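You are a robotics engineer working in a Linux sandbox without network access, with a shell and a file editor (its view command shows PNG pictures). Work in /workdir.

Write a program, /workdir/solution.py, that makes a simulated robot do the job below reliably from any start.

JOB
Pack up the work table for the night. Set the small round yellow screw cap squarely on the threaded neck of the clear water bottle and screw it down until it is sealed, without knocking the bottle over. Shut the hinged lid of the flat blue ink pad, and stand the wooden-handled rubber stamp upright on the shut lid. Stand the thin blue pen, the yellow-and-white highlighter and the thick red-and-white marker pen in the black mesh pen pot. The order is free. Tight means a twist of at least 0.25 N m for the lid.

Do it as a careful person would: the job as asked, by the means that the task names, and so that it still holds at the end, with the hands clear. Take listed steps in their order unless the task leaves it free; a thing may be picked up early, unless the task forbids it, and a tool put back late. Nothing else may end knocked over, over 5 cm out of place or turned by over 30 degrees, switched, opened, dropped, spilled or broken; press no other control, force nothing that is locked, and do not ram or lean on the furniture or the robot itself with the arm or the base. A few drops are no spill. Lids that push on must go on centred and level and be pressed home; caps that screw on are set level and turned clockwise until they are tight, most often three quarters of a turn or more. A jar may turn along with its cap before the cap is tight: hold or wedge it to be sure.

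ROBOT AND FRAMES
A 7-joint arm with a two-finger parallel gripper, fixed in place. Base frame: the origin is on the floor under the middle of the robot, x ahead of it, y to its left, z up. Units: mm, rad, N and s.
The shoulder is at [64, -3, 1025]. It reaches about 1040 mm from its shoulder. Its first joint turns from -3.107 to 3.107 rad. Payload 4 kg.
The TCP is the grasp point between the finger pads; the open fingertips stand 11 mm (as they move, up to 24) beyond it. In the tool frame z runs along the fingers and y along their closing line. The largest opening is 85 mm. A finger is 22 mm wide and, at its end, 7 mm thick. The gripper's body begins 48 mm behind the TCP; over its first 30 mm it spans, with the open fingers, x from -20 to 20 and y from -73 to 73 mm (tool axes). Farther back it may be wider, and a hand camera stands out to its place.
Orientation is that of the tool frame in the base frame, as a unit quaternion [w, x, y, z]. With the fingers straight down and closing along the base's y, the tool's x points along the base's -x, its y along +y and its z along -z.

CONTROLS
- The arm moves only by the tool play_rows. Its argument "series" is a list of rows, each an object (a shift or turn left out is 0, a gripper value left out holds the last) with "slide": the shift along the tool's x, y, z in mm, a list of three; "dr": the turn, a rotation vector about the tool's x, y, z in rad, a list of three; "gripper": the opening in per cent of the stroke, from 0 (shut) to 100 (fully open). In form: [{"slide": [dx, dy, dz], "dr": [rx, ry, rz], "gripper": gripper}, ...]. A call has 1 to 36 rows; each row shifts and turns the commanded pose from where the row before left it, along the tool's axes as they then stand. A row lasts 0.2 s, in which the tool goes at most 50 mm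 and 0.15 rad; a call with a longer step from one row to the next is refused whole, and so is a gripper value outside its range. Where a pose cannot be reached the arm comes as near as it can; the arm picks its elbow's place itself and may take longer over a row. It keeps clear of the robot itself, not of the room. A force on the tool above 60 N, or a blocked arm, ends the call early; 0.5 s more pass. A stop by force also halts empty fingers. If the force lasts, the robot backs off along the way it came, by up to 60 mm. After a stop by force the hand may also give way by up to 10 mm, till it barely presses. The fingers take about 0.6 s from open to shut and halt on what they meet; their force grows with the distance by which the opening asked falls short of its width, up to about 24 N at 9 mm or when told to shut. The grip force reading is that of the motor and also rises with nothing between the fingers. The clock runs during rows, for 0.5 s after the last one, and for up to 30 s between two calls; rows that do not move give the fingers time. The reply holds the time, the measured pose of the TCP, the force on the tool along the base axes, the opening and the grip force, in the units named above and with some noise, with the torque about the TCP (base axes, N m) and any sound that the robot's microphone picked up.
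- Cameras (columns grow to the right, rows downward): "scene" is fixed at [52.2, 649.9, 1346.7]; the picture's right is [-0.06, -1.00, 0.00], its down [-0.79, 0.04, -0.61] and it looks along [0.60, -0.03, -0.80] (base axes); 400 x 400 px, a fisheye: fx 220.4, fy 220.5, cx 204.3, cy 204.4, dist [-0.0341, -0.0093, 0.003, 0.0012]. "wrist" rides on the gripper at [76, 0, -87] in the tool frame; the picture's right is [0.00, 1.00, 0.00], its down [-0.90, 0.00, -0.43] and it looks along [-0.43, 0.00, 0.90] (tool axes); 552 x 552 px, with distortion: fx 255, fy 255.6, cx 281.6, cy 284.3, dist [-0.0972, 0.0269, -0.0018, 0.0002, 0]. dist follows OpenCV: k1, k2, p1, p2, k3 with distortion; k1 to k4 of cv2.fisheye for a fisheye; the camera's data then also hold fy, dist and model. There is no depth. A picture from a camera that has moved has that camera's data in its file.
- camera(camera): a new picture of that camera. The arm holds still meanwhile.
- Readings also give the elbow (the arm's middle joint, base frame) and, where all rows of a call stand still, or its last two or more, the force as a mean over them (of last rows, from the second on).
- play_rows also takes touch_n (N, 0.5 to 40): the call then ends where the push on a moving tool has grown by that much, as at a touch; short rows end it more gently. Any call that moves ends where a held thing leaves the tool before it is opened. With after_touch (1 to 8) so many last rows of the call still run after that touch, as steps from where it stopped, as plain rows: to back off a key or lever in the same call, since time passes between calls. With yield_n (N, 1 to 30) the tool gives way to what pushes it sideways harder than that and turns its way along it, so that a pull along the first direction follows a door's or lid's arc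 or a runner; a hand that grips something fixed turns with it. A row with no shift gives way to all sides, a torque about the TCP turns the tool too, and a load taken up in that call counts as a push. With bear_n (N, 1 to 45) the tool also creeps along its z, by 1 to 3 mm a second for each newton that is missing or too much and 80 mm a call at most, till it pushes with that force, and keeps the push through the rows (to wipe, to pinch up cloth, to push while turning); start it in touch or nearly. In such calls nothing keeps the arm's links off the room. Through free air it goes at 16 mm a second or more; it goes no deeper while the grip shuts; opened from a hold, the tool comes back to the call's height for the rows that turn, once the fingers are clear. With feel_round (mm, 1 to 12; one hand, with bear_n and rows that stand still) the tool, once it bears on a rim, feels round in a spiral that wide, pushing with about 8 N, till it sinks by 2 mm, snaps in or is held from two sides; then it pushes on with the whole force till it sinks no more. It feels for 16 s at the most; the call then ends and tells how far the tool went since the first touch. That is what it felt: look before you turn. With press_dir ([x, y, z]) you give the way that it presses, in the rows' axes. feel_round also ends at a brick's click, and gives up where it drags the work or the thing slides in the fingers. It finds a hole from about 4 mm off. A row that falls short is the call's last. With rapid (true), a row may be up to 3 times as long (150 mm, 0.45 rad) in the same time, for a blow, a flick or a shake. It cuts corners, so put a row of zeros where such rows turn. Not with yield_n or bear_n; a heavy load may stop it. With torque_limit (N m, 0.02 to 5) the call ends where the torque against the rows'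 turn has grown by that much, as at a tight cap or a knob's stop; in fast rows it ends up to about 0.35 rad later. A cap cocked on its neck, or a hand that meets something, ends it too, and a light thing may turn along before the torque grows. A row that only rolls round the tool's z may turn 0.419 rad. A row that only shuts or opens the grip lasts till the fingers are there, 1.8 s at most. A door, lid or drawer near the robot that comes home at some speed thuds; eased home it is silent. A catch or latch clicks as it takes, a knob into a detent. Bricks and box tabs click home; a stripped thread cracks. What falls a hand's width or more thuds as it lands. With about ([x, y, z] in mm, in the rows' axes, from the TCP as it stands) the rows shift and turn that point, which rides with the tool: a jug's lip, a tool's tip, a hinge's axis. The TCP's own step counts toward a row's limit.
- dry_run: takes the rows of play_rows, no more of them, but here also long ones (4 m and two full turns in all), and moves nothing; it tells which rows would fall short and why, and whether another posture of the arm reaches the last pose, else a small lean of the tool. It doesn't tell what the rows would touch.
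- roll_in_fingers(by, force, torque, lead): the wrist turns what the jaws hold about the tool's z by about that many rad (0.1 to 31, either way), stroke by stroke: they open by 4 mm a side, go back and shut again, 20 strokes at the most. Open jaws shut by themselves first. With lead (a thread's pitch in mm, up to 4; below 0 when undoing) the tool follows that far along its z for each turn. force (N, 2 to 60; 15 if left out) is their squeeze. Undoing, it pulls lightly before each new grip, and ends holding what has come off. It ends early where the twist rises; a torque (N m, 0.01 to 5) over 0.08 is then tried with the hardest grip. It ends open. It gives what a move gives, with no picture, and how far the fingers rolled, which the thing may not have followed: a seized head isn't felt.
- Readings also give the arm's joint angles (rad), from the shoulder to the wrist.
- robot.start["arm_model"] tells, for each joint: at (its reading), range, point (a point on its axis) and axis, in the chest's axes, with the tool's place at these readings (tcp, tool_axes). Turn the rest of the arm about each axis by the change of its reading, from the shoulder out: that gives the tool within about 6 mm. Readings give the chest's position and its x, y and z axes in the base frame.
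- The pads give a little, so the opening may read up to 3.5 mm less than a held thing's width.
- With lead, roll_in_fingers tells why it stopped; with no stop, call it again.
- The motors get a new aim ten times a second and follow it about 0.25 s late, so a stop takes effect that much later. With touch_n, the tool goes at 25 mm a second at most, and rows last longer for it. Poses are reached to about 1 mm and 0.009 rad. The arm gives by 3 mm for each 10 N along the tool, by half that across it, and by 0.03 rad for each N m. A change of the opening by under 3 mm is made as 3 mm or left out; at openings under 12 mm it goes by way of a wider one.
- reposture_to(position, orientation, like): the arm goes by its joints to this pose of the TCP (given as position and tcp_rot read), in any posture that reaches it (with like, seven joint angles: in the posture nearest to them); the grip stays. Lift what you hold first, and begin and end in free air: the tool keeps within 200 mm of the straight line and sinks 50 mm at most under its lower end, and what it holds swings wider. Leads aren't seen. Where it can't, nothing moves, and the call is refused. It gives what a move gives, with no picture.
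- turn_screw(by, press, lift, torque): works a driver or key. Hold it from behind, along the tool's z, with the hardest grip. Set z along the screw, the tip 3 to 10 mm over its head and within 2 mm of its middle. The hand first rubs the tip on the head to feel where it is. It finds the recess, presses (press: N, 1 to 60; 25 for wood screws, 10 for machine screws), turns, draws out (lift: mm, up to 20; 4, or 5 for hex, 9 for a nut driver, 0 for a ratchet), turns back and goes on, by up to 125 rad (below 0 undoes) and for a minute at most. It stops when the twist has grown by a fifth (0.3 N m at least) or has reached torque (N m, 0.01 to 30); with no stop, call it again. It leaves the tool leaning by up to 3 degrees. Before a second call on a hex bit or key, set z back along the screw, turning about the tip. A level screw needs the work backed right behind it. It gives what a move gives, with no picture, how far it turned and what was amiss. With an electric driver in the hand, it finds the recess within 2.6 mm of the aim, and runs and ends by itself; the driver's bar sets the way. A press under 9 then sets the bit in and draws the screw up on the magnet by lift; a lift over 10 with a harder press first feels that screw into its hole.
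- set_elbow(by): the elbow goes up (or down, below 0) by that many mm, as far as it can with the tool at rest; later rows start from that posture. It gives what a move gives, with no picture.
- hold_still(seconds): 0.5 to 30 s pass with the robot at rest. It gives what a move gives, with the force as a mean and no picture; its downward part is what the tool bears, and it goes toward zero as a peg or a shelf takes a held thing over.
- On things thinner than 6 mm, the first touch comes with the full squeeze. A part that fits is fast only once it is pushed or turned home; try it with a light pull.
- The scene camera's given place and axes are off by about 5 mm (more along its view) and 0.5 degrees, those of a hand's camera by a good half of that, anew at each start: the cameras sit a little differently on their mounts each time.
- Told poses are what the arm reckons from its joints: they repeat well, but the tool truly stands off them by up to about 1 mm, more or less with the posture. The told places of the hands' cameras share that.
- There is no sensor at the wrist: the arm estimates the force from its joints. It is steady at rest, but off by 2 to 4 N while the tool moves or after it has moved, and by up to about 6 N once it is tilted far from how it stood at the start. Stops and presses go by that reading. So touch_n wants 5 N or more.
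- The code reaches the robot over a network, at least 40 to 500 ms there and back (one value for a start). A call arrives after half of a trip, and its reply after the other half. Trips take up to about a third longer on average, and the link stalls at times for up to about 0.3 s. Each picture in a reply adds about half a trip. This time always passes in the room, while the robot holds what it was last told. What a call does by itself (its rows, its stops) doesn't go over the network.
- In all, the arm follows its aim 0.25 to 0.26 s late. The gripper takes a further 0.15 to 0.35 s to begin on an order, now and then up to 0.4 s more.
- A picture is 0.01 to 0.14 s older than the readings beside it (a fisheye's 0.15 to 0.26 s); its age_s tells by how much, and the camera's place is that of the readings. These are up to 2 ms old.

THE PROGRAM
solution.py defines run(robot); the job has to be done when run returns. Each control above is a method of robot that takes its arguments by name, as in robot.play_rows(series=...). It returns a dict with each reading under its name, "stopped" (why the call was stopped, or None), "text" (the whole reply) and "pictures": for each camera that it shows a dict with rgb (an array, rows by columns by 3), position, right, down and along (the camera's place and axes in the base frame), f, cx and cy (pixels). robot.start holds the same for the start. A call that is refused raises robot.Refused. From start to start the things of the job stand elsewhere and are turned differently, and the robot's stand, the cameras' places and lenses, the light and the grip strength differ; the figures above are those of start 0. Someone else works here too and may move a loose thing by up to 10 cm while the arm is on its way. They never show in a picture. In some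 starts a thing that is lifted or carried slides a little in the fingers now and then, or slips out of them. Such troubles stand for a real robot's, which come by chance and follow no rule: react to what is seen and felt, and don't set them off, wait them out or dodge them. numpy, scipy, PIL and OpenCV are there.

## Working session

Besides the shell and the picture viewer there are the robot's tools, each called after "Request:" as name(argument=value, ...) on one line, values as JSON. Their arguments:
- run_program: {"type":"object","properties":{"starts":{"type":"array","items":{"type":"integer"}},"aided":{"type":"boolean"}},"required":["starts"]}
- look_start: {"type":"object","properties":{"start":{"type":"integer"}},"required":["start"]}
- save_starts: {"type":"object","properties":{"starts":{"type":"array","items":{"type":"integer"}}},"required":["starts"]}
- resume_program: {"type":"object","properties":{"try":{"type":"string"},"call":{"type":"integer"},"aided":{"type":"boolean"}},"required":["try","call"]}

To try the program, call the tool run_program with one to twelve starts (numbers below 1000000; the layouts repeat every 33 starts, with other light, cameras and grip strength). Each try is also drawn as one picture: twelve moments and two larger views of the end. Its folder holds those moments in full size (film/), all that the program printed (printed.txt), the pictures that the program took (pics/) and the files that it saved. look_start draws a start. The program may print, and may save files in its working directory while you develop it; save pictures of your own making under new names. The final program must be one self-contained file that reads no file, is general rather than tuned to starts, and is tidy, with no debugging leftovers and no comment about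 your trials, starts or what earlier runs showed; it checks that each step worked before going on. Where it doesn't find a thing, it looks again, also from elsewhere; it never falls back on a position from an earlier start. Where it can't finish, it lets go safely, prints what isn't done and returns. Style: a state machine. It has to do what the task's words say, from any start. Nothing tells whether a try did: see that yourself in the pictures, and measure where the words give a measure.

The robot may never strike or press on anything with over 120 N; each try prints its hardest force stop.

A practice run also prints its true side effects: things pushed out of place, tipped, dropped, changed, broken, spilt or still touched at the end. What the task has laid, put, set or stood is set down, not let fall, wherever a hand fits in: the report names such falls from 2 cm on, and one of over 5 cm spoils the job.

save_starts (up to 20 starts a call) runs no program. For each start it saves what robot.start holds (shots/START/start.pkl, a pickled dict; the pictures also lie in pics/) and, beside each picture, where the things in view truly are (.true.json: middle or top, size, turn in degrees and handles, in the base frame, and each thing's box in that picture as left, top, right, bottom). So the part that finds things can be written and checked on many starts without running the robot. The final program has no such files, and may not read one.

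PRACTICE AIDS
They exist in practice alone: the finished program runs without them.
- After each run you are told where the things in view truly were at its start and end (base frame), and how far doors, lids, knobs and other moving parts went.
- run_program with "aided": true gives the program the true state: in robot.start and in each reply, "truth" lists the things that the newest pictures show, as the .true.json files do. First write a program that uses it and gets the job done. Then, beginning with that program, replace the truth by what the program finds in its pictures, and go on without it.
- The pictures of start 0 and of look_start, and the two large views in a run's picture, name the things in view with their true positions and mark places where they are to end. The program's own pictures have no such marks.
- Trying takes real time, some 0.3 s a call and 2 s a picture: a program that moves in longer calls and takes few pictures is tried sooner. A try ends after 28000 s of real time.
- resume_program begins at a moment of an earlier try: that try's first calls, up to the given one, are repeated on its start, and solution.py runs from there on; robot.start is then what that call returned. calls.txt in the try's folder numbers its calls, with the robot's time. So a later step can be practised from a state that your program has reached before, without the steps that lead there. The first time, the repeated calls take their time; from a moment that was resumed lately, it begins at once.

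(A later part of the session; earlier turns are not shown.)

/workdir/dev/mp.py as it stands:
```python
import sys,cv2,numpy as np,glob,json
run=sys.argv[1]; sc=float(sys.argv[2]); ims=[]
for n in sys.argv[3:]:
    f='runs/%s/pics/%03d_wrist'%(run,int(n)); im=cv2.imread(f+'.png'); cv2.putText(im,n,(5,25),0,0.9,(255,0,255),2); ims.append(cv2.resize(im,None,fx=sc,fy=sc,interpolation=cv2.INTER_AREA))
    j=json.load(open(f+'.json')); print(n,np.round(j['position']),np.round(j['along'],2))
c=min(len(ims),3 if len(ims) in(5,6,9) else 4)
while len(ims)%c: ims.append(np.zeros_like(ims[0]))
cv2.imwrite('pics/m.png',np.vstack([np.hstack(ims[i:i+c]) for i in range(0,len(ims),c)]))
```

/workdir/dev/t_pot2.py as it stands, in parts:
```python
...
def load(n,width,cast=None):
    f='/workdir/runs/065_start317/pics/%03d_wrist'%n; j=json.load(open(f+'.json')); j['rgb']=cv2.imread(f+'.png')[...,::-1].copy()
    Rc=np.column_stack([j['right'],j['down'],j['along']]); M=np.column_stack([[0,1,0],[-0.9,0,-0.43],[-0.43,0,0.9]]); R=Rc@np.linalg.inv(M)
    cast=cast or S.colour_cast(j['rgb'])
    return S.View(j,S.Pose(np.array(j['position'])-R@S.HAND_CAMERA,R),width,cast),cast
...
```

Request:
run_program(starts=[323,324,325,326,327,329,330,331,332,333,334,342])

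```text
start 323: the program ran to its end; ended at 492 s after 270 calls; force stops 0; side effects: none; picture: runs/072_start323/film.png
truly, at the start (base frame, mm): water bottle middle [645.0, 97.0, 886.0], turned -8.0 degrees; ink pad lid middle [497.0, 373.0, 822.0], turned to 110.0 degrees (shut 0.0, open 180.0); rubber stamp middle [573.0, 227.0, 817.0], turned -61.0 degrees; ink pad middle [462.0, 414.0, 786.0], turned -139.0 degrees; pen middle [452.0, 12.0, 785.0], turned 10.0 degrees; pen pot middle [802.0, 88.0, 829.0], turned 172.0 degrees; highlighter middle [540.0, -97.0, 788.0], turned 0.0 degrees; marker pen middle [441.0, -151.0, 789.0], turned 0.0 degrees; lid middle [510.0, 200.0, 786.0], turned -90.0 degrees; highlighter cap middle [541.0, -50.0, 788.0], turned 0.0 degrees; marker pen cap middle [442.0, -99.0, 789.0], turned 0.0 degrees
truly, at the end (base frame, mm): water bottle middle [639.0, 97.0, 886.0], turned -177.0 degrees; ink pad lid middle [463.0, 415.0, 794.0], turned to -0.0 degrees (shut 0.0, open 180.0); ink pad middle [463.0, 415.0, 786.0], turned -139.0 degrees; pen middle [800.0, 78.0, 843.0], turned -4.0 degrees; pen pot middle [794.0, 88.0, 829.0], turned 171.0 degrees; highlighter middle [812.0, 90.0, 850.0], turned 81.0 degrees; marker pen middle [803.0, 105.0, 844.0], turned 34.0 degrees; lid middle [639.0, 97.0, 990.0], turned -41.0 degrees; marker pen cap middle [802.0, 106.0, 896.0], turned 34.0 degrees; highlighter cap middle [802.0, 76.0, 806.0], turned 81.0 degrees; spray bottle middle [930.0, -100.0, 915.0], turned -70.0 degrees; kitchen scale middle [730.0, -170.0, 789.0], turned -90.0 degrees; pencil middle [915.0, 60.0, 784.0], turned -81.0 degrees; sponge middle [925.0, 235.0, 796.0]; desk fan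 speed dial middle [1045.0, 100.0, 827.0], turned to 0.0 degrees (shut 0.0, open 120.0); desk fan vanes middle [1073.0, 100.0, 1045.0], turned to -0.0 degrees (shut 0.0, open 180.0)
truly, parts that move: ink pad lid turns from 0 (shut) to 180 (open) degrees: 110 at the start, -0 to 110 on the way, -0 at the end; poetry book cover turns from 0 (shut) to 180 (open) degrees: -0 at the start, -0 to -0 on the way, -0 at the end; spray bottle trigger turns from 0 (shut) to 20 (open) degrees: -0 at the start, -0 to -0 on the way, -0 at the end; left table drawer slides from 0 (shut) to 330 (open) mm: 0 at the start, 0 to 0 on the way, 0 at the end; middle table drawer slides from 0 (shut) to 330 (open) mm: 0 at the start, 0 to 0 on the way, 0 at the end; kitchen scale tare button slides from 0 (shut) to 2 (open) mm: -0 at the start, -0 to -0 on the way, -0 at the end; desk fan vanes turns from 0 (shut) to 180 (open) degrees: -0 at the start, -0 to -0 on the way, -0 at the end; desk fan speed dial turns from 0 (shut) to 120 (open) degrees: 0 at the start, 0 to 0 on the way, 0 at the end
The cap is tight: it holds a twist of 0.43 N m.

start 324: the program ran to its end; ended at 556 s after 262 calls; force stops 0; side effects: none; picture: runs/072_start324/film.png
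truly, at the start (base frame, mm): water bottle middle [450.0, 365.0, 886.0], turned -58.0 degrees; ink pad lid middle [324.0, 495.0, 822.0], turned to 110.0 degrees (shut 0.0, open 180.0); rubber stamp middle [419.0, 175.0, 817.0], turned 32.0 degrees; ink pad middle [370.0, 523.0, 786.0], turned 121.0 degrees; pen middle [530.0, 55.0, 785.0], turned 7.0 degrees; pen pot middle [718.0, 124.0, 829.0], turned 50.0 degrees; highlighter middle [491.0, -47.0, 788.0], turned 0.0 degrees; marker pen middle [391.0, -101.0, 789.0], turned 0.0 degrees; lid middle [460.0, 250.0, 786.0], turned -90.0 degrees
truly, at the end (base frame, mm): water bottle middle [446.0, 366.0, 886.0], turned 131.0 degrees; ink pad lid middle [371.0, 524.0, 794.0], turned to -0.0 degrees (shut 0.0, open 180.0); rubber stamp middle [371.0, 525.0, 833.0], turned 170.0 degrees; pen middle [704.0, 108.0, 849.0], turned -70.0 degrees; pen pot middle [711.0, 127.0, 829.0], turned 49.0 degrees; highlighter middle [716.0, 109.0, 838.0], turned 35.0 degrees; marker pen middle [720.0, 143.0, 843.0], turned 37.0 degrees; marker pen cap middle [720.0, 143.0, 896.0], turned 37.0 degrees; highlighter cap middle [718.0, 109.0, 885.0], turned 35.0 degrees; lid middle [446.0, 366.0, 990.0], turned 57.0 degrees; pencil middle [865.0, 110.0, 784.0], turned -81.0 degrees; sponge middle [875.0, 285.0, 796.0]; kitchen scale middle [680.0, -120.0, 789.0], turned -90.0 degrees; poetry book cover middle [680.0, 467.0, 811.0], turned to -0.0 degrees (shut 0.0, open 180.0); book middle [680.0, 462.0, 795.0], turned -90.0 degrees; middle table drawer middle [498.0, 25.0, 657.0], slid to 0.0 (shut 0.0, open 330.0)
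truly, parts that move: ink pad lid turns from 0 (shut) to 180 (open) degrees: 110 at the start, -0 to 110 on the way, -0 at the end; poetry book cover turns from 0 (shut) to 180 (open) degrees: -0 at the start, -0 to -0 on the way, -0 at the end; desk fan vanes turns from 0 (shut) to 180 (open) degrees: -0 at the start, -0 to -0 on the way, -0 at the end; spray bottle trigger turns from 0 (shut) to 20 (open) degrees: -0 at the start, -0 to -0 on the way, -0 at the end; left table drawer slides from 0 (shut) to 330 (open) mm: 0 at the start, 0 to 0 on the way, 0 at the end; middle table drawer slides from 0 (shut) to 330 (open) mm: 0 at the start, 0 to 0 on the way, 0 at the end; kitchen scale tare button slides from 0 (shut) to 2 (open) mm: -0 at the start, -0 to -0 on the way, -0 at the end; desk fan speed dial turns from 0 (shut) to 120 (open) degrees: 0 at the start, 0 to 0 on the way, 0 at the end
The cap is tight: it holds a twist of 0.36 N m.

start 325: the program ran to its end; ended at 992 s after 417 calls; force stops 0; side effects: none; picture: runs/072_start325/film.png
truly, at the start (base frame, mm): water bottle middle [420.0, 140.0, 886.0], turned 111.0 degrees; ink pad lid middle [391.0, 505.0, 822.0], turned to 110.1 degrees (shut 0.0, open 180.0); rubber stamp middle [500.0, 441.0, 817.0], turned -142.0 degrees; ink pad middle [338.0, 495.0, 786.0], turned -80.0 degrees; pen middle [532.0, 46.0, 785.0], turned 1.0 degrees; pen pot middle [702.0, 118.0, 829.0], turned 171.0 degrees; highlighter middle [490.0, -47.0, 788.0], turned 0.0 degrees; marker pen middle [391.0, -101.0, 789.0], turned 0.0 degrees; highlighter cap middle [491.0, 0.0, 788.0], turned 0.0 degrees; marker pen cap middle [392.0, -49.0, 789.0], turned 0.0 degrees; lid middle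 [460.0, 250.0, 786.0], turned -90.0 degrees; kitchen scale tare button middle [594.0, -175.0, 799.0], slid to -0.0 (shut 0.0, open 2.0)
truly, at the end (base frame, mm): water bottle middle [418.0, 143.0, 886.0], turned -58.0 degrees; pen middle [566.0, 323.0, 798.0], turned 85.0 degrees; pen pot middle [702.0, 118.0, 829.0], turned 171.0 degrees; highlighter middle [683.0, 120.0, 851.0], turned -37.0 degrees; marker pen middle [717.0, 106.0, 859.0], turned -18.0 degrees; lid middle [418.0, 143.0, 990.0], turned -119.0 degrees; highlighter cap middle [683.0, 120.0, 804.0], turned -37.0 degrees; marker pen cap middle [717.0, 106.0, 806.0], turned -18.0 degrees; spray bottle trigger middle [867.0, -16.0, 1005.0], turned to -0.0 degrees (shut 0.0, open 20.0); pencil middle [865.0, 110.0, 784.0], turned -81.0 degrees; kitchen scale middle [680.0, -120.0, 789.0], turned -90.0 degrees; sponge middle [875.0, 285.0, 796.0]; poetry book cover middle [680.0, 466.0, 811.0], turned to -0.0 degrees (shut 0.0, open 180.0); book middle [680.0, 462.0, 795.0], turned -90.0 degrees; spray bottle middle [880.0, -50.0, 915.0], turned -70.0 degrees; kitchen scale tare button middle [594.0, -175.0, 799.0], slid to -0.0 (shut 0.0, open 2.0)
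truly, parts that move: ink pad lid turns from 0 (shut) to 180 (open) degrees: 110.1 at the start, -0 to 110.1 on the way, -0 at the end; kitchen scale tare button slides from 0 (shut) to 2 (open) mm: -0 at the start, -0 to -0 on the way, -0 at the end; poetry book cover turns from 0 (shut) to 180 (open) degrees: -0 at the start, -0 to -0 on the way, -0 at the end; spray bottle trigger turns from 0 (shut) to 20 (open) degrees: -0 at the start, -0 to -0 on the way, -0 at the end; desk fan vanes turns from 0 (shut) to 180 (open) degrees: -0 at the start, -0 to -0 on the way, -0 at the end; left table drawer slides from 0 (shut) to 330 (open) mm: 0 at the start, 0 to 0 on the way, 0 at the end; history book cover turns from 0 (shut) to 180 (open) degrees: -0 at the start, -0 to -0 on the way, -0 at the end; desk fan speed dial turns from 0 (shut) to 120 (open) degrees: 0 at the start, 0 to 0 on the way, 0 at the end
Trouble with standing the thin pen in the pot: the pen pot is not seen in one place for long.
Trouble with standing the thin pen in the pot: it slipped out of the fingers.
Trouble with standing the thin pen in the pot: the hand did not get where it was sent.
The cap is tight: it holds a twist of 0.44 N m.
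Trouble with standing the thin pen in the pot: the hand did not get where it was sent.
Trouble with standing the thin pen in the pot: the hand did not get where it was sent.
Trouble with standing the thin pen in the pot: the hand did not get where it was sent.
Trouble with standing the thin pen in the pot: the hand did not get where it was sent.
Trouble with standing the thin pen in the pot: the hand did not get where it was sent.
Trouble with standing the thin pen in the pot: the hand did not get where it was sent.
Trouble with standing the thin pen in the pot: the hand did not get where it was sent.
Trouble with standing the thin pen in the pot: the hand did not get where it was sent.
Trouble with standing the thin pen in the pot: the hand did not get where it was sent.
Not done: standing the thin pen in the pot.

start 326: the program ran to its end; ended at 499 s after 295 calls; force stops 0; side effects: none; picture: runs/072_start326/film.png
truly, at the start (base frame, mm): water bottle middle [581.0, 252.0, 886.0], turned -10.0 degrees; ink pad lid middle [457.0, 532.0, 822.0], turned to 110.0 degrees (shut 0.0, open 180.0); rubber stamp middle [766.0, 174.0, 817.0], turned 140.0 degrees; ink pad middle [405.0, 545.0, 786.0], turned -104.0 degrees; pen middle [435.0, 107.0, 785.0], turned -123.0 degrees; pen pot middle [545.0, 36.0, 829.0], turned 156.0 degrees; highlighter middle [540.0, -97.0, 788.0], turned 0.0 degrees; marker pen middle [441.0, -151.0, 789.0], turned 0.0 degrees
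truly, at the end (base frame, mm): water bottle middle [582.0, 254.0, 886.0], turned 180.0 degrees; ink pad lid middle [406.0, 546.0, 794.0], turned to -0.0 degrees (shut 0.0, open 180.0); rubber stamp middle [406.0, 547.0, 833.0], turned -160.0 degrees; pen middle [542.0, 37.0, 844.0], turned 14.0 degrees; pen pot middle [538.0, 35.0, 829.0], turned 159.0 degrees; highlighter middle [551.0, 20.0, 851.0], turned 85.0 degrees; marker pen middle [546.0, 53.0, 843.0], turned 40.0 degrees; marker pen cap middle [546.0, 53.0, 896.0], turned 40.0 degrees; highlighter cap middle [551.0, 20.0, 804.0], turned 85.0 degrees; kitchen scale middle [730.0, -170.0, 789.0], turned -90.0 degrees; middle table drawer middle [548.0, -25.0, 657.0], slid to 0.0 (shut 0.0, open 330.0); lid middle [582.0, 254.0, 990.0], turned -42.0 degrees; index card middle [655.0, -350.0, 780.0], turned -85.0 degrees; spray bottle trigger middle [917.0, -66.0, 1005.0], turned to -0.0 degrees (shut 0.0, open 20.0); index card middle [755.0, -345.0, 780.0], turned -93.0 degrees; spray bottle middle [930.0, -100.0, 915.0], turned -70.0 degrees
truly, parts that move: ink pad lid turns from 0 (shut) to 180 (open) degrees: 110 at the start, -0 to 110 on the way, -0 at the end; poetry book cover turns from 0 (shut) to 180 (open) degrees: -0 at the start, -0 to -0 on the way, -0 at the end; spray bottle trigger turns from 0 (shut) to 20 (open) degrees: -0 at the start, -0 to -0 on the way, -0 at the end; left table drawer slides from 0 (shut) to 330 (open) mm: 0 at the start, 0 to 0 on the way, 0 at the end; desk fan vanes turns from 0 (shut) to 180 (open) degrees: -0 at the start, -0 to -0 on the way, -0 at the end; desk fan speed dial turns from 0 (shut) to 120 (open) degrees: 0 at the start, 0 to 0 on the way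, 0 at the end; middle table drawer slides from 0 (shut) to 330 (open) mm: 0 at the start, 0 to 0 on the way, 0 at the end; kitchen scale tare button slides from 0 (shut) to 2 (open) mm: -0 at the start, -0 to -0 on the way, -0 at the end
The cap is tight: it holds a twist of 0.45 N m.

start 327: the program ran to its end; ended at 603 s after 270 calls; force stops 0; side effects: none; picture: runs/072_start327/film.png
truly, at the start (base frame, mm): water bottle middle [609.0, 104.0, 886.0], turned 145.0 degrees; ink pad lid middle [549.0, 498.0, 822.0], turned to 110.0 degrees (shut 0.0, open 180.0); rubber stamp middle [498.0, 341.0, 817.0], turned 120.0 degrees; ink pad middle [546.0, 445.0, 786.0], turned -3.0 degrees; pen middle [359.0, 82.0, 785.0], turned -91.0 degrees; pen pot middle [775.0, 83.0, 829.0], turned 116.0 degrees; highlighter middle [540.0, -47.0, 788.0], turned 0.0 degrees; marker pen middle [441.0, -101.0, 789.0], turned 0.0 degrees
truly, at the end (base frame, mm): water bottle middle [609.0, 105.0, 886.0], turned -26.0 degrees; ink pad lid middle [547.0, 445.0, 794.0], turned to -0.0 degrees (shut 0.0, open 180.0); rubber stamp middle [546.0, 445.0, 833.0], turned 140.0 degrees; ink pad middle [547.0, 445.0, 786.0], turned -3.0 degrees; pen middle [769.0, 82.0, 843.0], turned -34.0 degrees; pen pot middle [775.0, 83.0, 829.0], turned 116.0 degrees; highlighter middle [773.0, 100.0, 850.0], turned 109.0 degrees; marker pen middle [790.0, 98.0, 844.0], turned 37.0 degrees; marker pen cap middle [794.0, 96.0, 896.0], turned 37.0 degrees; lid middle [609.0, 105.0, 990.0], turned -82.0 degrees; highlighter cap middle [764.0, 86.0, 806.0], turned 109.0 degrees; spray bottle trigger middle [917.0, -16.0, 1005.0], turned to -0.0 degrees (shut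 0.0, open 20.0); kitchen scale middle [730.0, -120.0, 789.0], turned -90.0 degrees; spray bottle middle [930.0, -50.0, 915.0], turned -70.0 degrees; kitchen scale tare button middle [644.0, -175.0, 799.0], slid to -0.0 (shut 0.0, open 2.0); pencil middle [915.0, 110.0, 784.0], turned -81.0 degrees
truly, parts that move: ink pad lid turns from 0 (shut) to 180 (open) degrees: 110 at the start, 0 to 110 on the way, -0 at the end; poetry book cover turns from 0 (shut) to 180 (open) degrees: -0 at the start, -0 to -0 on the way, -0 at the end; spray bottle trigger turns from 0 (shut) to 20 (open) degrees: -0 at the start, -0 to -0 on the way, -0 at the end; middle table drawer slides from 0 (shut) to 330 (open) mm: 0 at the start, 0 to 0 on the way, 0 at the end; kitchen scale tare button slides from 0 (shut) to 2 (open) mm: -0 at the start, -0 to -0 on the way, -0 at the end; desk fan vanes turns from 0 (shut) to 180 (open) degrees: -0 at the start, -0 to -0 on the way, -0 at the end; desk fan speed dial turns from 0 (shut) to 120 (open) degrees: 0 at the start, 0 to 0 on the way, 0 at the end
The cap is tight: it holds a twist of 0.44 N m.

start 329: the program ran to its end; ended at 569 s after 262 calls; force stops 0; side effects: none; picture: runs/072_start329/film.png
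truly, at the start (base frame, mm): water bottle middle [463.0, 116.0, 886.0], turned 18.0 degrees; ink pad lid middle [565.0, 424.0, 822.0], turned to 110.0 degrees (shut 0.0, open 180.0); rubber stamp middle [682.0, 156.0, 817.0], turned 35.0 degrees; ink pad middle [511.0, 429.0, 786.0], turned -95.0 degrees; pen middle [598.0, 57.0, 785.0], turned 171.0 degrees; pen pot middle [808.0, 267.0, 829.0], turned 166.0 degrees; highlighter middle [540.0, -47.0, 788.0], turned 0.0 degrees; marker pen middle [441.0, -101.0, 789.0], turned 0.0 degrees; marker pen cap middle [442.0, -49.0, 789.0], turned 0.0 degrees; highlighter cap middle [541.0, 0.0, 788.0], turned 0.0 degrees; kitchen scale tare button middle [644.0, -175.0, 799.0], slid to -0.0 (shut 0.0, open 2.0); kitchen scale middle [730.0, -120.0, 789.0], turned -90.0 degrees; lid middle [510.0, 250.0, 786.0], turned -90.0 degrees
truly, at the end (base frame, mm): water bottle middle [462.0, 115.0, 886.0], turned -151.0 degrees; ink pad lid middle [511.0, 429.0, 794.0], turned to -0.0 degrees (shut 0.0, open 180.0); rubber stamp middle [511.0, 430.0, 833.0], turned 96.0 degrees; pen middle [809.0, 274.0, 843.0], turned -153.0 degrees; pen pot middle [808.0, 267.0, 829.0], turned 166.0 degrees; highlighter middle [811.0, 247.0, 851.0], turned 83.0 degrees; marker pen middle [824.0, 261.0, 843.0], turned 39.0 degrees; marker pen cap middle [829.0, 243.0, 891.0], turned 39.0 degrees; highlighter cap middle [811.0, 248.0, 804.0], turned 83.0 degrees; poetry book cover middle [730.0, 466.0, 811.0], turned to -0.0 degrees (shut 0.0, open 180.0); book middle [730.0, 462.0, 795.0], turned -90.0 degrees; sponge middle [925.0, 285.0, 796.0]; book label middle [882.0, 450.0, 780.0], turned -90.0 degrees; paste tub lid middle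 [965.0, 420.0, 826.0], turned -90.0 degrees; paste tub middle [965.0, 420.0, 804.0], turned -90.0 degrees; pencil middle [915.0, 110.0, 784.0], turned -81.0 degrees
truly, parts that move: ink pad lid turns from 0 (shut) to 180 (open) degrees: 110 at the start, -0 to 110 on the way, -0 at the end; kitchen scale tare button slides from 0 (shut) to 2 (open) mm: -0 at the start, -0 to -0 on the way, -0 at the end; poetry book cover turns from 0 (shut) to 180 (open) degrees: -0 at the start, -0 to -0 on the way, -0 at the end; spray bottle trigger turns from 0 (shut) to 20 (open) degrees: -0 at the start, -0 to -0 on the way, -0 at the end; left table drawer slides from 0 (shut) to 330 (open) mm: 0 at the start, 0 to 0 on the way, 0 at the end; desk fan vanes turns from 0 (shut) to 180 (open) degrees: -0 at the start, -0 to -0 on the way, -0 at the end; desk fan speed dial turns from 0 (shut) to 120 (open) degrees: 0 at the start, 0 to 0 on the way, 0 at the end; history book cover turns from 0 (shut) to 180 (open) degrees: -0 at the start, -0 to -0 on the way, -0 at the end
The cap is tight: it holds a twist of 0.34 N m.

start 330: the program ran to its end; ended at 488 s after 265 calls; force stops 0; side effects: none; picture: runs/072_start330/film.png
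truly, at the start (base frame, mm): water bottle middle [493.0, 371.0, 886.0], turned -116.0 degrees; ink pad lid middle [422.0, 533.0, 822.0], turned to 110.0 degrees (shut 0.0, open 180.0); rubber stamp middle [625.0, 166.0, 817.0], turned 84.0 degrees; ink pad middle [466.0, 503.0, 786.0], turned 56.0 degrees; pen middle [316.0, -127.0, 785.0], turned -84.0 degrees; pen pot middle [725.0, 264.0, 829.0], turned -51.0 degrees; highlighter middle [490.0, -47.0, 788.0], turned 0.0 degrees; marker pen middle [391.0, -101.0, 789.0], turned 0.0 degrees; lid middle [460.0, 250.0, 786.0], turned -90.0 degrees; marker pen cap middle [392.0, -49.0, 789.0], turned 0.0 degrees; highlighter cap middle [491.0, 0.0, 788.0], turned 0.0 degrees
truly, at the end (base frame, mm): water bottle middle [496.0, 368.0, 886.0], turned 74.0 degrees; ink pad lid middle [467.0, 504.0, 794.0], turned to -0.0 degrees (shut 0.0, open 180.0); rubber stamp middle [467.0, 503.0, 833.0], turned 164.0 degrees; ink pad middle [467.0, 504.0, 786.0], turned 56.0 degrees; pen middle [717.0, 286.0, 851.0], turned 63.0 degrees; pen pot middle [725.0, 264.0, 829.0], turned -51.0 degrees; highlighter middle [737.0, 247.0, 838.0], turned 33.0 degrees; marker pen middle [730.0, 283.0, 843.0], turned 56.0 degrees; marker pen cap middle [730.0, 283.0, 896.0], turned 56.0 degrees; lid middle [496.0, 368.0, 990.0], turned 79.0 degrees; highlighter cap middle [737.0, 247.0, 885.0], turned 33.0 degrees; poetry book cover middle [680.0, 466.0, 811.0], turned to -0.0 degrees (shut 0.0, open 180.0); book middle [680.0, 462.0, 795.0], turned -90.0 degrees; book label middle [832.0, 450.0, 780.0], turned -90.0 degrees; sponge middle [875.0, 285.0, 796.0]; paste tub lid middle [915.0, 420.0, 826.0], turned -90.0 degrees
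truly, parts that move: ink pad lid turns from 0 (shut) to 180 (open) degrees: 110 at the start, -0 to 110 on the way, -0 at the end; poetry book cover turns from 0 (shut) to 180 (open) degrees: -0 at the start, -0 to -0 on the way, -0 at the end; desk fan vanes turns from 0 (shut) to 180 (open) degrees: -0 at the start, -0 to -0 on the way, -0 at the end; spray bottle trigger turns from 0 (shut) to 20 (open) degrees: -0 at the start, -0 to -0 on the way, -0 at the end; left table drawer slides from 0 (shut) to 330 (open) mm: 0 at the start, 0 to 0 on the way, 0 at the end; middle table drawer slides from 0 (shut) to 330 (open) mm: 0 at the start, 0 to 0 on the way, 0 at the end; kitchen scale tare button slides from 0 (shut) to 2 (open) mm: -0 at the start, -0 to -0 on the way, -0 at the end; desk fan speed dial turns from 0 (shut) to 120 (open) degrees: 0 at the start, 0 to 0 on the way, 0 at the end
The cap is tight: it holds a twist of 0.34 N m.

start 331: the program ran to its end; ended at 672 s after 322 calls; force stops 0; side effects: none; picture: runs/072_start331/film.png
truly, at the start (base frame, mm): water bottle middle [455.0, 8.0, 886.0], turned 70.0 degrees; ink pad lid middle [545.0, 455.0, 822.0], turned to 110.0 degrees (shut 0.0, open 180.0); rubber stamp middle [691.0, 267.0, 817.0], turned -96.0 degrees; ink pad middle [496.0, 477.0, 786.0], turned -114.0 degrees; pen middle [582.0, 78.0, 785.0], turned 177.0 degrees; pen pot middle [757.0, 2.0, 829.0], turned 97.0 degrees; highlighter middle [590.0, -97.0, 788.0], turned 0.0 degrees; marker pen middle [491.0, -151.0, 789.0], turned 0.0 degrees
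truly, at the end (base frame, mm): water bottle middle [459.0, 10.0, 886.0], turned -99.0 degrees; ink pad lid middle [497.0, 478.0, 794.0], turned to -0.0 degrees (shut 0.0, open 180.0); rubber stamp middle [497.0, 478.0, 833.0], turned -77.0 degrees; pen middle [762.0, 2.0, 843.0], turned -166.0 degrees; pen pot middle [757.0, 2.0, 829.0], turned 97.0 degrees; highlighter middle [762.0, 21.0, 838.0], turned -83.0 degrees; marker pen middle [768.0, -12.0, 859.0], turned -38.0 degrees; highlighter cap middle [762.0, 21.0, 885.0], turned -83.0 degrees; marker pen cap middle [768.0, -12.0, 806.0], turned -38.0 degrees; lid middle [459.0, 10.0, 990.0], turned -39.0 degrees; pencil middle [965.0, 60.0, 784.0], turned -81.0 degrees; kitchen scale middle [780.0, -170.0, 789.0], turned -90.0 degrees; sponge middle [975.0, 235.0, 796.0]; middle table drawer middle [598.0, -25.0, 657.0], slid to 0.0 (shut 0.0, open 330.0); spray bottle middle [980.0, -100.0, 915.0], turned -70.0 degrees; poetry book cover middle [780.0, 416.0, 811.0], turned to -0.0 degrees (shut 0.0, open 180.0)
truly, parts that move: ink pad lid turns from 0 (shut) to 180 (open) degrees: 110 at the start, -0 to 110 on the way, -0 at the end; poetry book cover turns from 0 (shut) to 180 (open) degrees: -0 at the start, -0 to -0 on the way, -0 at the end; left table drawer slides from 0 (shut) to 330 (open) mm: 0 at the start, 0 to 0 on the way, 0 at the end; middle table drawer slides from 0 (shut) to 330 (open) mm: 0 at the start, 0 to 0 on the way, 0 at the end; spray bottle trigger turns from 0 (shut) to 20 (open) degrees: -0 at the start, -0 to -0 on the way, -0 at the end; right table drawer slides from 0 (shut) to 330 (open) mm: 0 at the start, 0 to 0 on the way, 0 at the end; history book cover turns from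 0 (shut) to 180 (open) degrees: -0 at the start, -0 to -0 on the way, -0 at the end; kitchen scale tare button slides from 0 (shut) to 2 (open) mm: -0 at the start, -0 to -0 on the way, -0 at the end
Trouble with standing the thin pen in the pot: the pen pot is not seen in one place for long.
Trouble with standing the thin pen in the pot: the pen pot is not seen in one place for long.
The cap is tight: it holds a twist of 0.41 N m.

start 332: the program ran to its end; ended at 573 s after 279 calls; force stops 0; side effects: none; picture: runs/072_start332/film.png
truly, at the start (base frame, mm): water bottle middle [575.0, 91.0, 886.0], turned 136.0 degrees; ink pad lid middle [450.0, 531.0, 822.0], turned to 110.0 degrees (shut 0.0, open 180.0); rubber stamp middle [451.0, 342.0, 817.0], turned 22.0 degrees; ink pad middle [471.0, 581.0, 786.0], turned 157.0 degrees; pen middle [676.0, 119.0, 785.0], turned -62.0 degrees; pen pot middle [788.0, 289.0, 829.0], turned -20.0 degrees; highlighter middle [540.0, -47.0, 788.0], turned 0.0 degrees; marker pen middle [441.0, -101.0, 789.0], turned 0.0 degrees; marker pen cap middle [442.0, -49.0, 789.0], turned 0.0 degrees; highlighter cap middle [541.0, 0.0, 788.0], turned 0.0 degrees; kitchen scale tare button middle [644.0, -175.0, 799.0], slid to -0.0 (shut 0.0, open 2.0); index card middle [655.0, -300.0, 780.0], turned -85.0 degrees; kitchen scale middle [730.0, -120.0, 789.0], turned -90.0 degrees
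truly, at the end (base frame, mm): water bottle middle [573.0, 91.0, 886.0], turned -34.0 degrees; ink pad lid middle [472.0, 582.0, 794.0], turned to -0.0 degrees (shut 0.0, open 180.0); rubber stamp middle [471.0, 584.0, 833.0], turned 42.0 degrees; ink pad middle [472.0, 582.0, 786.0], turned 157.0 degrees; pen middle [793.0, 291.0, 843.0], turned -177.0 degrees; pen pot middle [789.0, 288.0, 829.0], turned -19.0 degrees; highlighter middle [798.0, 273.0, 851.0], turned 104.0 degrees; marker pen middle [792.0, 306.0, 843.0], turned 57.0 degrees; marker pen cap middle [792.0, 306.0, 896.0], turned 57.0 degrees; lid middle [573.0, 91.0, 990.0], turned -162.0 degrees; highlighter cap middle [798.0, 273.0, 804.0], turned 104.0 degrees; sponge middle [925.0, 285.0, 796.0]; poetry book cover middle [730.0, 466.0, 811.0], turned to -0.0 degrees (shut 0.0, open 180.0); pencil middle [915.0, 110.0, 784.0], turned -81.0 degrees; book middle [730.0, 462.0, 795.0], turned -90.0 degrees; spray bottle trigger middle [917.0, -16.0, 1005.0], turned to -0.0 degrees (shut 0.0, open 20.0)
truly, parts that move: ink pad lid turns from 0 (shut) to 180 (open) degrees: 110 at the start, -0 to 110 on the way, -0 at the end; kitchen scale tare button slides from 0 (shut) to 2 (open) mm: -0 at the start, -0 to -0 on the way, -0 at the end; poetry book cover turns from 0 (shut) to 180 (open) degrees: -0 at the start, -0 to -0 on the way, -0 at the end; spray bottle trigger turns from 0 (shut) to 20 (open) degrees: -0 at the start, -0 to -0 on the way, -0 at the end; left table drawer slides from 0 (shut) to 330 (open) mm: 0 at the start, 0 to 0 on the way, 0 at the end; middle table drawer slides from 0 (shut) to 330 (open) mm: 0 at the start, 0 to 0 on the way, 0 at the end; desk fan vanes turns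 from 0 (shut) to 180 (open) degrees: -0 at the start, -0 to -0 on the way, -0 at the end; desk fan speed dial turns from 0 (shut) to 120 (open) degrees: 0 at the start, 0 to 0 on the way, 0 at the end
The cap is tight: it holds a twist of 0.32 N m.

start 333: the program ran to its end; ended at 505 s after 283 calls; force stops 0; side effects: none; picture: runs/072_start333/film.png
truly, at the start (base frame, mm): water bottle middle [592.0, 36.0, 886.0], turned 111.0 degrees; ink pad lid middle [505.0, 182.0, 822.0], turned to 110.0 degrees (shut 0.0, open 180.0); rubber stamp middle [678.0, 232.0, 817.0], turned 46.0 degrees; ink pad middle [456.0, 203.0, 786.0], turned -113.0 degrees; pen middle [444.0, 29.0, 785.0], turned -95.0 degrees; pen pot middle [744.0, 86.0, 829.0], turned 54.0 degrees; highlighter middle [590.0, -97.0, 788.0], turned 0.0 degrees; marker pen middle [491.0, -151.0, 789.0], turned 0.0 degrees; marker pen cap middle [492.0, -99.0, 789.0], turned 0.0 degrees; highlighter cap middle [591.0, -50.0, 788.0], turned 0.0 degrees; kitchen scale tare button middle [694.0, -225.0, 799.0], slid to -0.0 (shut 0.0, open 2.0); lid middle [560.0, 200.0, 786.0], turned -90.0 degrees
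truly, at the end (base frame, mm): water bottle middle [590.0, 34.0, 886.0], turned -172.0 degrees; ink pad lid middle [456.0, 203.0, 794.0], turned to -0.0 degrees (shut 0.0, open 180.0); rubber stamp middle [455.0, 203.0, 833.0], turned 66.0 degrees; ink pad middle [456.0, 203.0, 786.0], turned -113.0 degrees; pen middle [744.0, 84.0, 843.0], turned 179.0 degrees; pen pot middle [739.0, 84.0, 829.0], turned 56.0 degrees; highlighter middle [742.0, 65.0, 851.0], turned 104.0 degrees; marker pen middle [742.0, 101.0, 843.0], turned 57.0 degrees; lid middle [590.0, 34.0, 990.0], turned -154.0 degrees; marker pen cap middle [742.0, 101.0, 896.0], turned 57.0 degrees; highlighter cap middle [742.0, 65.0, 804.0], turned 104.0 degrees; kitchen scale middle [780.0, -170.0, 789.0], turned -90.0 degrees; spray bottle trigger middle [967.0, -66.0, 1005.0], turned to -0.0 degrees (shut 0.0, open 20.0); spray bottle middle [980.0, -100.0, 915.0], turned -70.0 degrees; pencil middle [965.0, 60.0, 784.0], turned -81.0 degrees; middle table drawer middle [598.0, -25.0, 657.0], slid to 0.0 (shut 0.0, open 330.0)
truly, parts that move: ink pad lid turns from 0 (shut) to 180 (open) degrees: 110 at the start, -0 to 110 on the way, -0 at the end; kitchen scale tare button slides from 0 (shut) to 2 (open) mm: -0 at the start, -0 to -0 on the way, -0 at the end; poetry book cover turns from 0 (shut) to 180 (open) degrees: -0 at the start, -0 to -0 on the way, -0 at the end; middle table drawer slides from 0 (shut) to 330 (open) mm: 0 at the start, 0 to 0 on the way, 0 at the end; left table drawer slides from 0 (shut) to 330 (open) mm: 0 at the start, 0 to 0 on the way, 0 at the end; spray bottle trigger turns from 0 (shut) to 20 (open) degrees: -0 at the start, -0 to -0 on the way, -0 at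 the end; desk fan vanes turns from 0 (shut) to 180 (open) degrees: -0 at the start, -0 to -0 on the way, -0 at the end
The cap is tight: it holds a twist of 0.29 N m.

start 334: the program ran to its end; ended at 595 s after 319 calls; force stops 0; side effects: none; picture: runs/072_start334/film.png
truly, at the start (base frame, mm): water bottle middle [576.0, 181.0, 886.0], turned -98.0 degrees; ink pad lid middle [359.0, 460.0, 822.0], turned to 110.0 degrees (shut 0.0, open 180.0); rubber stamp middle [693.0, 265.0, 817.0], turned -14.0 degrees; ink pad middle [355.0, 407.0, 786.0], turned -4.0 degrees; pen middle [395.0, 101.0, 785.0], turned -166.0 degrees; pen pot middle [721.0, 97.0, 829.0], turned -49.0 degrees; highlighter middle [491.0, 3.0, 788.0], turned 0.0 degrees; marker pen middle [391.0, -51.0, 789.0], turned 0.0 degrees; lid middle [460.0, 300.0, 786.0], turned -90.0 degrees; highlighter cap middle [491.0, 50.0, 788.0], turned 0.0 degrees; marker pen cap middle [392.0, 1.0, 789.0], turned 0.0 degrees
truly, at the end (base frame, mm): water bottle middle [572.0, 180.0, 886.0], turned 93.0 degrees; ink pad lid middle [355.0, 407.0, 794.0], turned to -0.0 degrees (shut 0.0, open 180.0); rubber stamp middle [354.0, 409.0, 833.0], turned 85.0 degrees; pen middle [717.0, 94.0, 843.0], turned -12.0 degrees; pen pot middle [721.0, 97.0, 829.0], turned -49.0 degrees; highlighter middle [726.0, 110.0, 849.0], turned 110.0 degrees; marker pen middle [739.0, 88.0, 855.0], turned 74.0 degrees; highlighter cap middle [710.0, 98.0, 806.0], turned 110.0 degrees; kitchen scale middle [680.0, -70.0, 789.0], turned -90.0 degrees; kitchen scale tare button middle [594.0, -125.0, 799.0], slid to -0.0 (shut 0.0, open 2.0); spray bottle trigger middle [867.0,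 34.0, 1005.0], turned to -0.0 degrees (shut 0.0, open 20.0); spray bottle middle [880.0, 0.0, 915.0], turned -70.0 degrees; pencil middle [865.0, 160.0, 784.0], turned -81.0 degrees; index card middle [605.0, -250.0, 780.0], turned -85.0 degrees; index card middle [705.0, -245.0, 780.0], turned -93.0 degrees; desk fan speed dial middle [995.0, 200.0, 827.0], turned to 0.0 degrees (shut 0.0, open 120.0)
truly, parts that move: ink pad lid turns from 0 (shut) to 180 (open) degrees: 110 at the start, 0 to 110 on the way, -0 at the end; spray bottle trigger turns from 0 (shut) to 20 (open) degrees: -0 at the start, -0 to -0 on the way, -0 at the end; poetry book cover turns from 0 (shut) to 180 (open) degrees: -0 at the start, -0 to -0 on the way, -0 at the end; desk fan vanes turns from 0 (shut) to 180 (open) degrees: -0 at the start, -0 to -0 on the way, -0 at the end; kitchen scale tare button slides from 0 (shut) to 2 (open) mm: -0 at the start, -0 to -0 on the way, -0 at the end; history book cover turns from 0 (shut) to 180 (open) degrees: -0 at the start, -0 to -0 on the way, -0 at the end; desk fan speed dial turns from 0 (shut) to 120 (open) degrees: 0 at the start, 0 to 0 on the way, 0 at the end
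The cap is tight: it holds a twist of 0.29 N m.

start 342: the program ran to its end; ended at 685 s after 349 calls; force stops 0; side effects: none; picture: runs/072_start342/film.png
truly, at the start (base frame, mm): water bottle middle [784.0, 201.0, 886.0], turned -150.0 degrees; ink pad lid middle [469.0, 429.0, 822.0], turned to 110.0 degrees (shut 0.0, open 180.0); rubber stamp middle [650.0, 206.0, 817.0], turned 128.0 degrees; ink pad middle [520.0, 444.0, 786.0], turned 106.0 degrees; pen middle [474.0, 6.0, 785.0], turned 110.0 degrees; pen pot middle [714.0, 88.0, 829.0], turned 19.0 degrees; highlighter middle [591.0, -97.0, 788.0], turned 0.0 degrees; marker pen middle [491.0, -151.0, 789.0], turned 0.0 degrees; lid middle [560.0, 200.0, 786.0], turned -90.0 degrees; highlighter cap middle [591.0, -50.0, 788.0], turned 0.0 degrees; marker pen cap middle [492.0, -98.0, 789.0], turned 0.0 degrees
truly, at the end (base frame, mm): water bottle middle [776.0, 194.0, 886.0], turned 35.0 degrees; ink pad lid middle [522.0, 445.0, 794.0], turned to -0.0 degrees (shut 0.0, open 180.0); rubber stamp middle [519.0, 446.0, 833.0], turned -92.0 degrees; pen middle [714.0, 93.0, 844.0], turned 12.0 degrees; pen pot middle [710.0, 86.0, 829.0], turned 23.0 degrees; highlighter middle [712.0, 70.0, 851.0], turned 107.0 degrees; marker pen middle [726.0, 82.0, 843.0], turned 41.0 degrees; lid middle [776.0, 194.0, 990.0], turned -14.0 degrees; marker pen cap middle [733.0, 64.0, 891.0], turned 41.0 degrees; highlighter cap middle [713.0, 70.0, 804.0], turned 107.0 degrees; poetry book cover middle [780.0, 417.0, 811.0], turned to -0.0 degrees (shut 0.0, open 180.0); book middle [780.0, 412.0, 795.0], turned -90.0 degrees; middle table drawer middle [598.0, -25.0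, 657.0], slid to 0.0 (shut 0.0, open 330.0); sponge middle [975.0, 235.0, 796.0]; pencil middle [965.0, 60.0, 784.0], turned -81.0 degrees; kitchen scale middle [780.0, -170.0, 789.0], turned -90.0 degrees
truly, parts that move: ink pad lid turns from 0 (shut) to 180 (open) degrees: 110 at the start, -0 to 110 on the way, -0 at the end; poetry book cover turns from 0 (shut) to 180 (open) degrees: -0 at the start, -0 to -0 on the way, -0 at the end; left table drawer slides from 0 (shut) to 330 (open) mm: 0 at the start, 0 to 0 on the way, 0 at the end; middle table drawer slides from 0 (shut) to 330 (open) mm: 0 at the start, 0 to 0 on the way, 0 at the end; spray bottle trigger turns from 0 (shut) to 20 (open) degrees: -0 at the start, -0 to -0 on the way, -0 at the end; kitchen scale tare button slides from 0 (shut) to 2 (open) mm: -0 at the start, -0 to -0 on the way, -0 at the end; desk fan vanes turns from 0 (shut) to 180 (open) degrees: -0 at the start, -0 to -0 on the way, -0 at the end
The cap binds and takes the bottle along under the hardest press; twist at rest: 0.24 N m.
```

View /workdir/runs/072_start325/film.png

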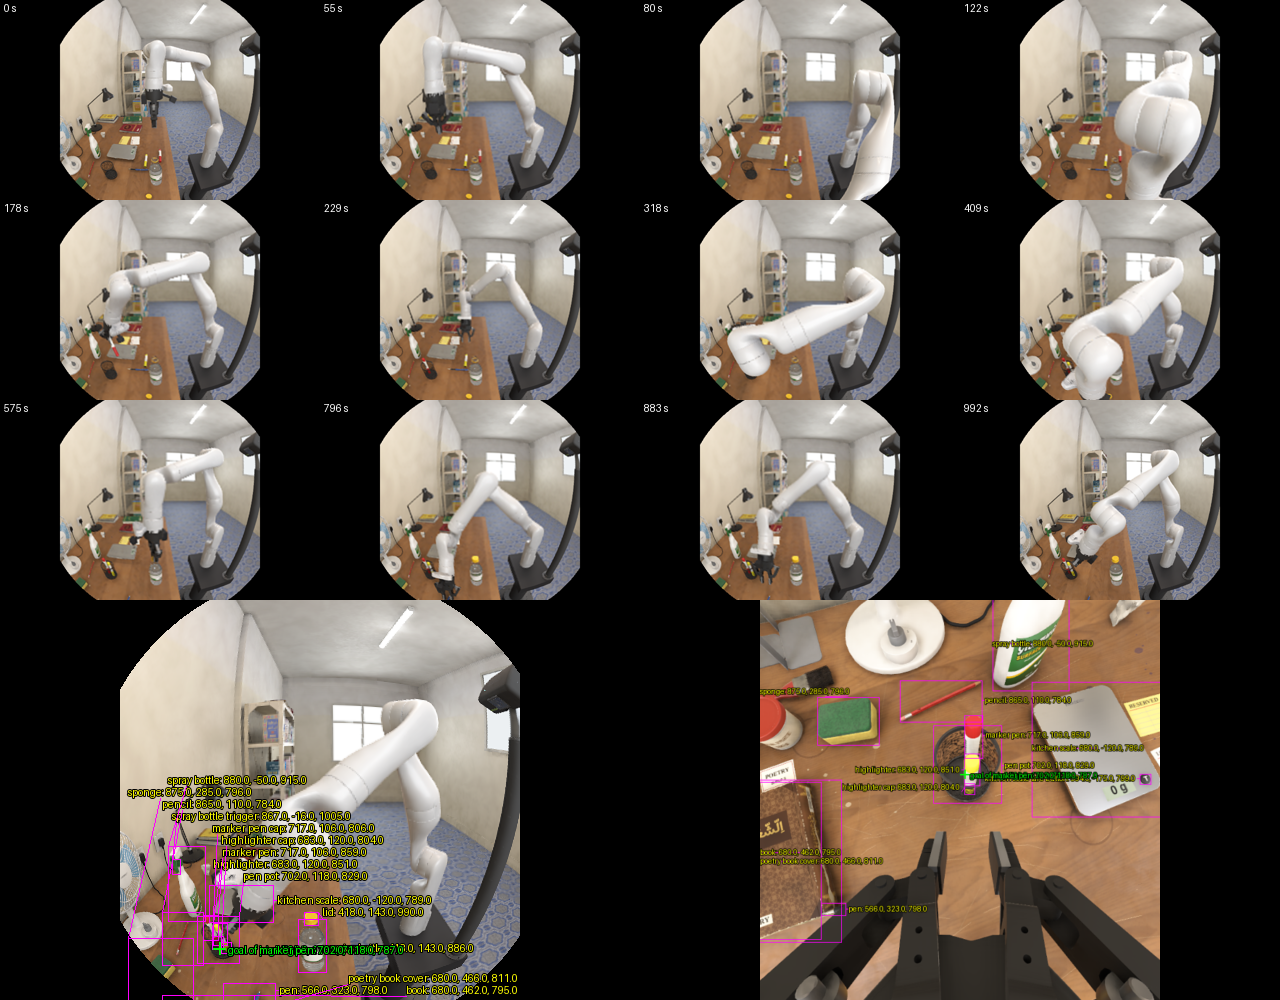

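```bash
cd /workdir; awk '{print $1,$2,$4}' runs/072_start325/calls.txt | awk '{printf "%s:%d:%s ", $1,$2,substr($3,1,1)} END{print ""}' | tr ' ' '\n' | sed -n '118,215p;300,345p' | tr '\n' ' ' | fold -w 220; echo; python3 - <<'EOF'
import glob,json,numpy as np
F=sorted(glob.glob('/workdir/runs/072_start325/pics/*_wrist.json'))
for f in F[36:64]+F[84:96]:
    j=json.load(open(f)); print(f[-14:-11],*np.round(j['position']).astype(int),np.round(j['along'],1),end=' | ')
EOF
```

```text
118:279:r 119:280:c 120:285:r 121:285:c 122:288:r 123:293:r 124:294:c 125:296:p 126:296:c 127:299:p 128:301:p 129:302:p 130:304:p 131:305:c 132:307:p 133:309:p 134:315:r 135:318:r 136:318:c 137:320:r 138:327:r 139:332:r 
140:333:c 141:338:r 142:344:r 143:346:r 144:346:c 145:348:r 146:353:r 147:359:r 148:359:c 149:363:r 150:363:c 151:367:r 152:368:c 153:371:r 154:372:c 155:374:r 156:386:r 157:386:c 158:389:h 159:392:r 160:393:c 161:395:r 
162:397:h 163:400:r 164:401:c 165:404:r 166:404:c 167:408:r 168:409:c 169:413:r 170:414:c 171:417:p 172:420:r 173:426:r 174:432:r 175:435:r 176:435:c 177:437:p 178:438:c 179:440:p 180:444:p 181:446:p 182:448:p 183:450:r 
184:454:r 185:457:r 186:458:c 187:466:r 188:470:r 189:470:c 190:474:r 191:474:c 192:480:r 193:480:c 194:483:p 195:488:r 196:493:r 197:493:c 198:495:p 199:496:c 200:498:p 201:501:p 202:502:p 203:504:p 204:506:p 205:509:p 
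206:511:p 207:513:p 208:514:p 209:516:p 210:516:c 211:518:p 212:520:p 213:523:r 214:529:r 215:530:c 300:704:c 301:707:p 302:707:c 303:709:p 304:713:p 305:715:p 306:718:p 307:720:r 308:720:c 309:722:p 310:723:c 311:725:p 
312:729:p 313:730:p 314:733:p 315:736:r 316:739:r 317:743:r 318:743:c 319:750:r 320:755:r 321:756:c 322:759:r 323:760:c 324:765:r 325:766:c 326:771:r 327:777:r 328:782:r 329:785:r 330:785:c 331:787:p 332:788:c 333:790:p 
334:794:p 335:795:p 336:798:p 337:800:r 338:801:c 339:803:p 340:803:c 341:805:p 342:809:p 343:810:p 344:813:p 345:816:r 
154 633 52 1003 [-0.4 -0.  -0.9] | 156 632 50 921 [-0.4 -0.  -0.9] | 162 632 50 893 [-0.4 -0.  -0.9] | 168 621 148 1155 [ 0.3 -0.5 -0.8] | 173 563 1 1120 [-0. -0. -1.] | 178 620 147 1154 [ 0.3 -0.5 -0.8] | 183 562 2 1120 [-0. -0. -1.] | 185 598 90 1158 [ 0.2  0.4 -0.9] | 187 670 -60 1119 [-0. -0. -1.] | 189 608 55 1157 [ 0.1  0.5 -0.9] | 193 646 215 1149 [-0.1  0.2 -1. ] | 196 621 147 1159 [ 0.2 -0.4 -0.9] | 200 558 226 1181 [-0.2  0.2 -1. ] | 202 408 272 1142 [ 0.1 -0.1 -1. ] | 205 559 330 1036 [-0.2  0.1 -1. ] | 207 429 378 986 [ 0.3 -0.1 -0.9] | 214 558 229 1016 [ 0.   0.2 -1. ] | 216 563 290 953 [ 0.   0.2 -1. ] | 225 670 67 1028 [-0. -0. -1.] | 228 619 189 1011 [ 0.1 -0.1 -1. ] | 230 557 330 1048 [-0.2  0.2 -1. ] | 232 416 322 998 [ 0.3  0.  -0.9] | 237 526 290 1002 [-0.4 -0.2 -0.9] | 239 525 289 920 [-0.4 -0.2 -0.9] | 251 422 316 893 [ 0.2 -0.4 -0.9] | 256 494 127 1159 [-0.4  0.1 -0.9] | 259 494 127 1158 [-0.4  0.1 -0.9] | 263 433 216 1159 [-0.1 -0.4 -0.9] | 387 558 227 1016 [ 0.   0.2 -1. ] | 389 564 289 953 [ 0.   0.2 -1. ] | 395 558 228 1015 [ 0.   0.2 -1. ] | 397 564 290 953 [ 0.   0.2 -1. ] | 406 670 65 1029 [-0. -0. -1.] | 410 619 188 1012 [ 0.1 -0.1 -1. ] | 412 558 330 1049 [-0.2  0.2 -1. ] | 414 416 321 998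 [ 0.3  0.  -0.9] | 420 559 229 1017 [ 0.   0.2 -1. ] | 422 564 290 954 [ 0.   0.2 -1. ] | 428 558 228 1017 [ 0.   0.2 -1. ] | 430 563 290 954 [ 0.   0.2 -1. ] | 
```

```bash
cd /workdir && python3 dev/mp.py 072_start325 0.7 168 173 178 183 185 187 189 193 205 207 214 216
```

```text
168 [ 621.  148. 1155.] [ 0.27 -0.47 -0.84]
173 [5.63e+02 1.00e+00 1.12e+03] [-0.04 -0.03 -1.  ]
178 [ 620.  147. 1154.] [ 0.27 -0.47 -0.84]
183 [ 562.    2. 1120.] [-0.03 -0.03 -1.  ]
185 [ 598.   90. 1158.] [ 0.25  0.42 -0.87]
187 [ 670.  -60. 1119.] [-0.01 -0.05 -1.  ]
189 [ 608.   55. 1157.] [ 0.08  0.5  -0.86]
193 [ 646.  215. 1149.] [-0.12  0.21 -0.97]
205 [ 559.  330. 1036.] [-0.23  0.08 -0.97]
207 [429. 378. 986.] [ 0.32 -0.12 -0.94]
214 [ 558.  229. 1016.] [ 0.01  0.16 -0.99]
216 [563. 290. 953.] [ 0.02  0.15 -0.99]
```

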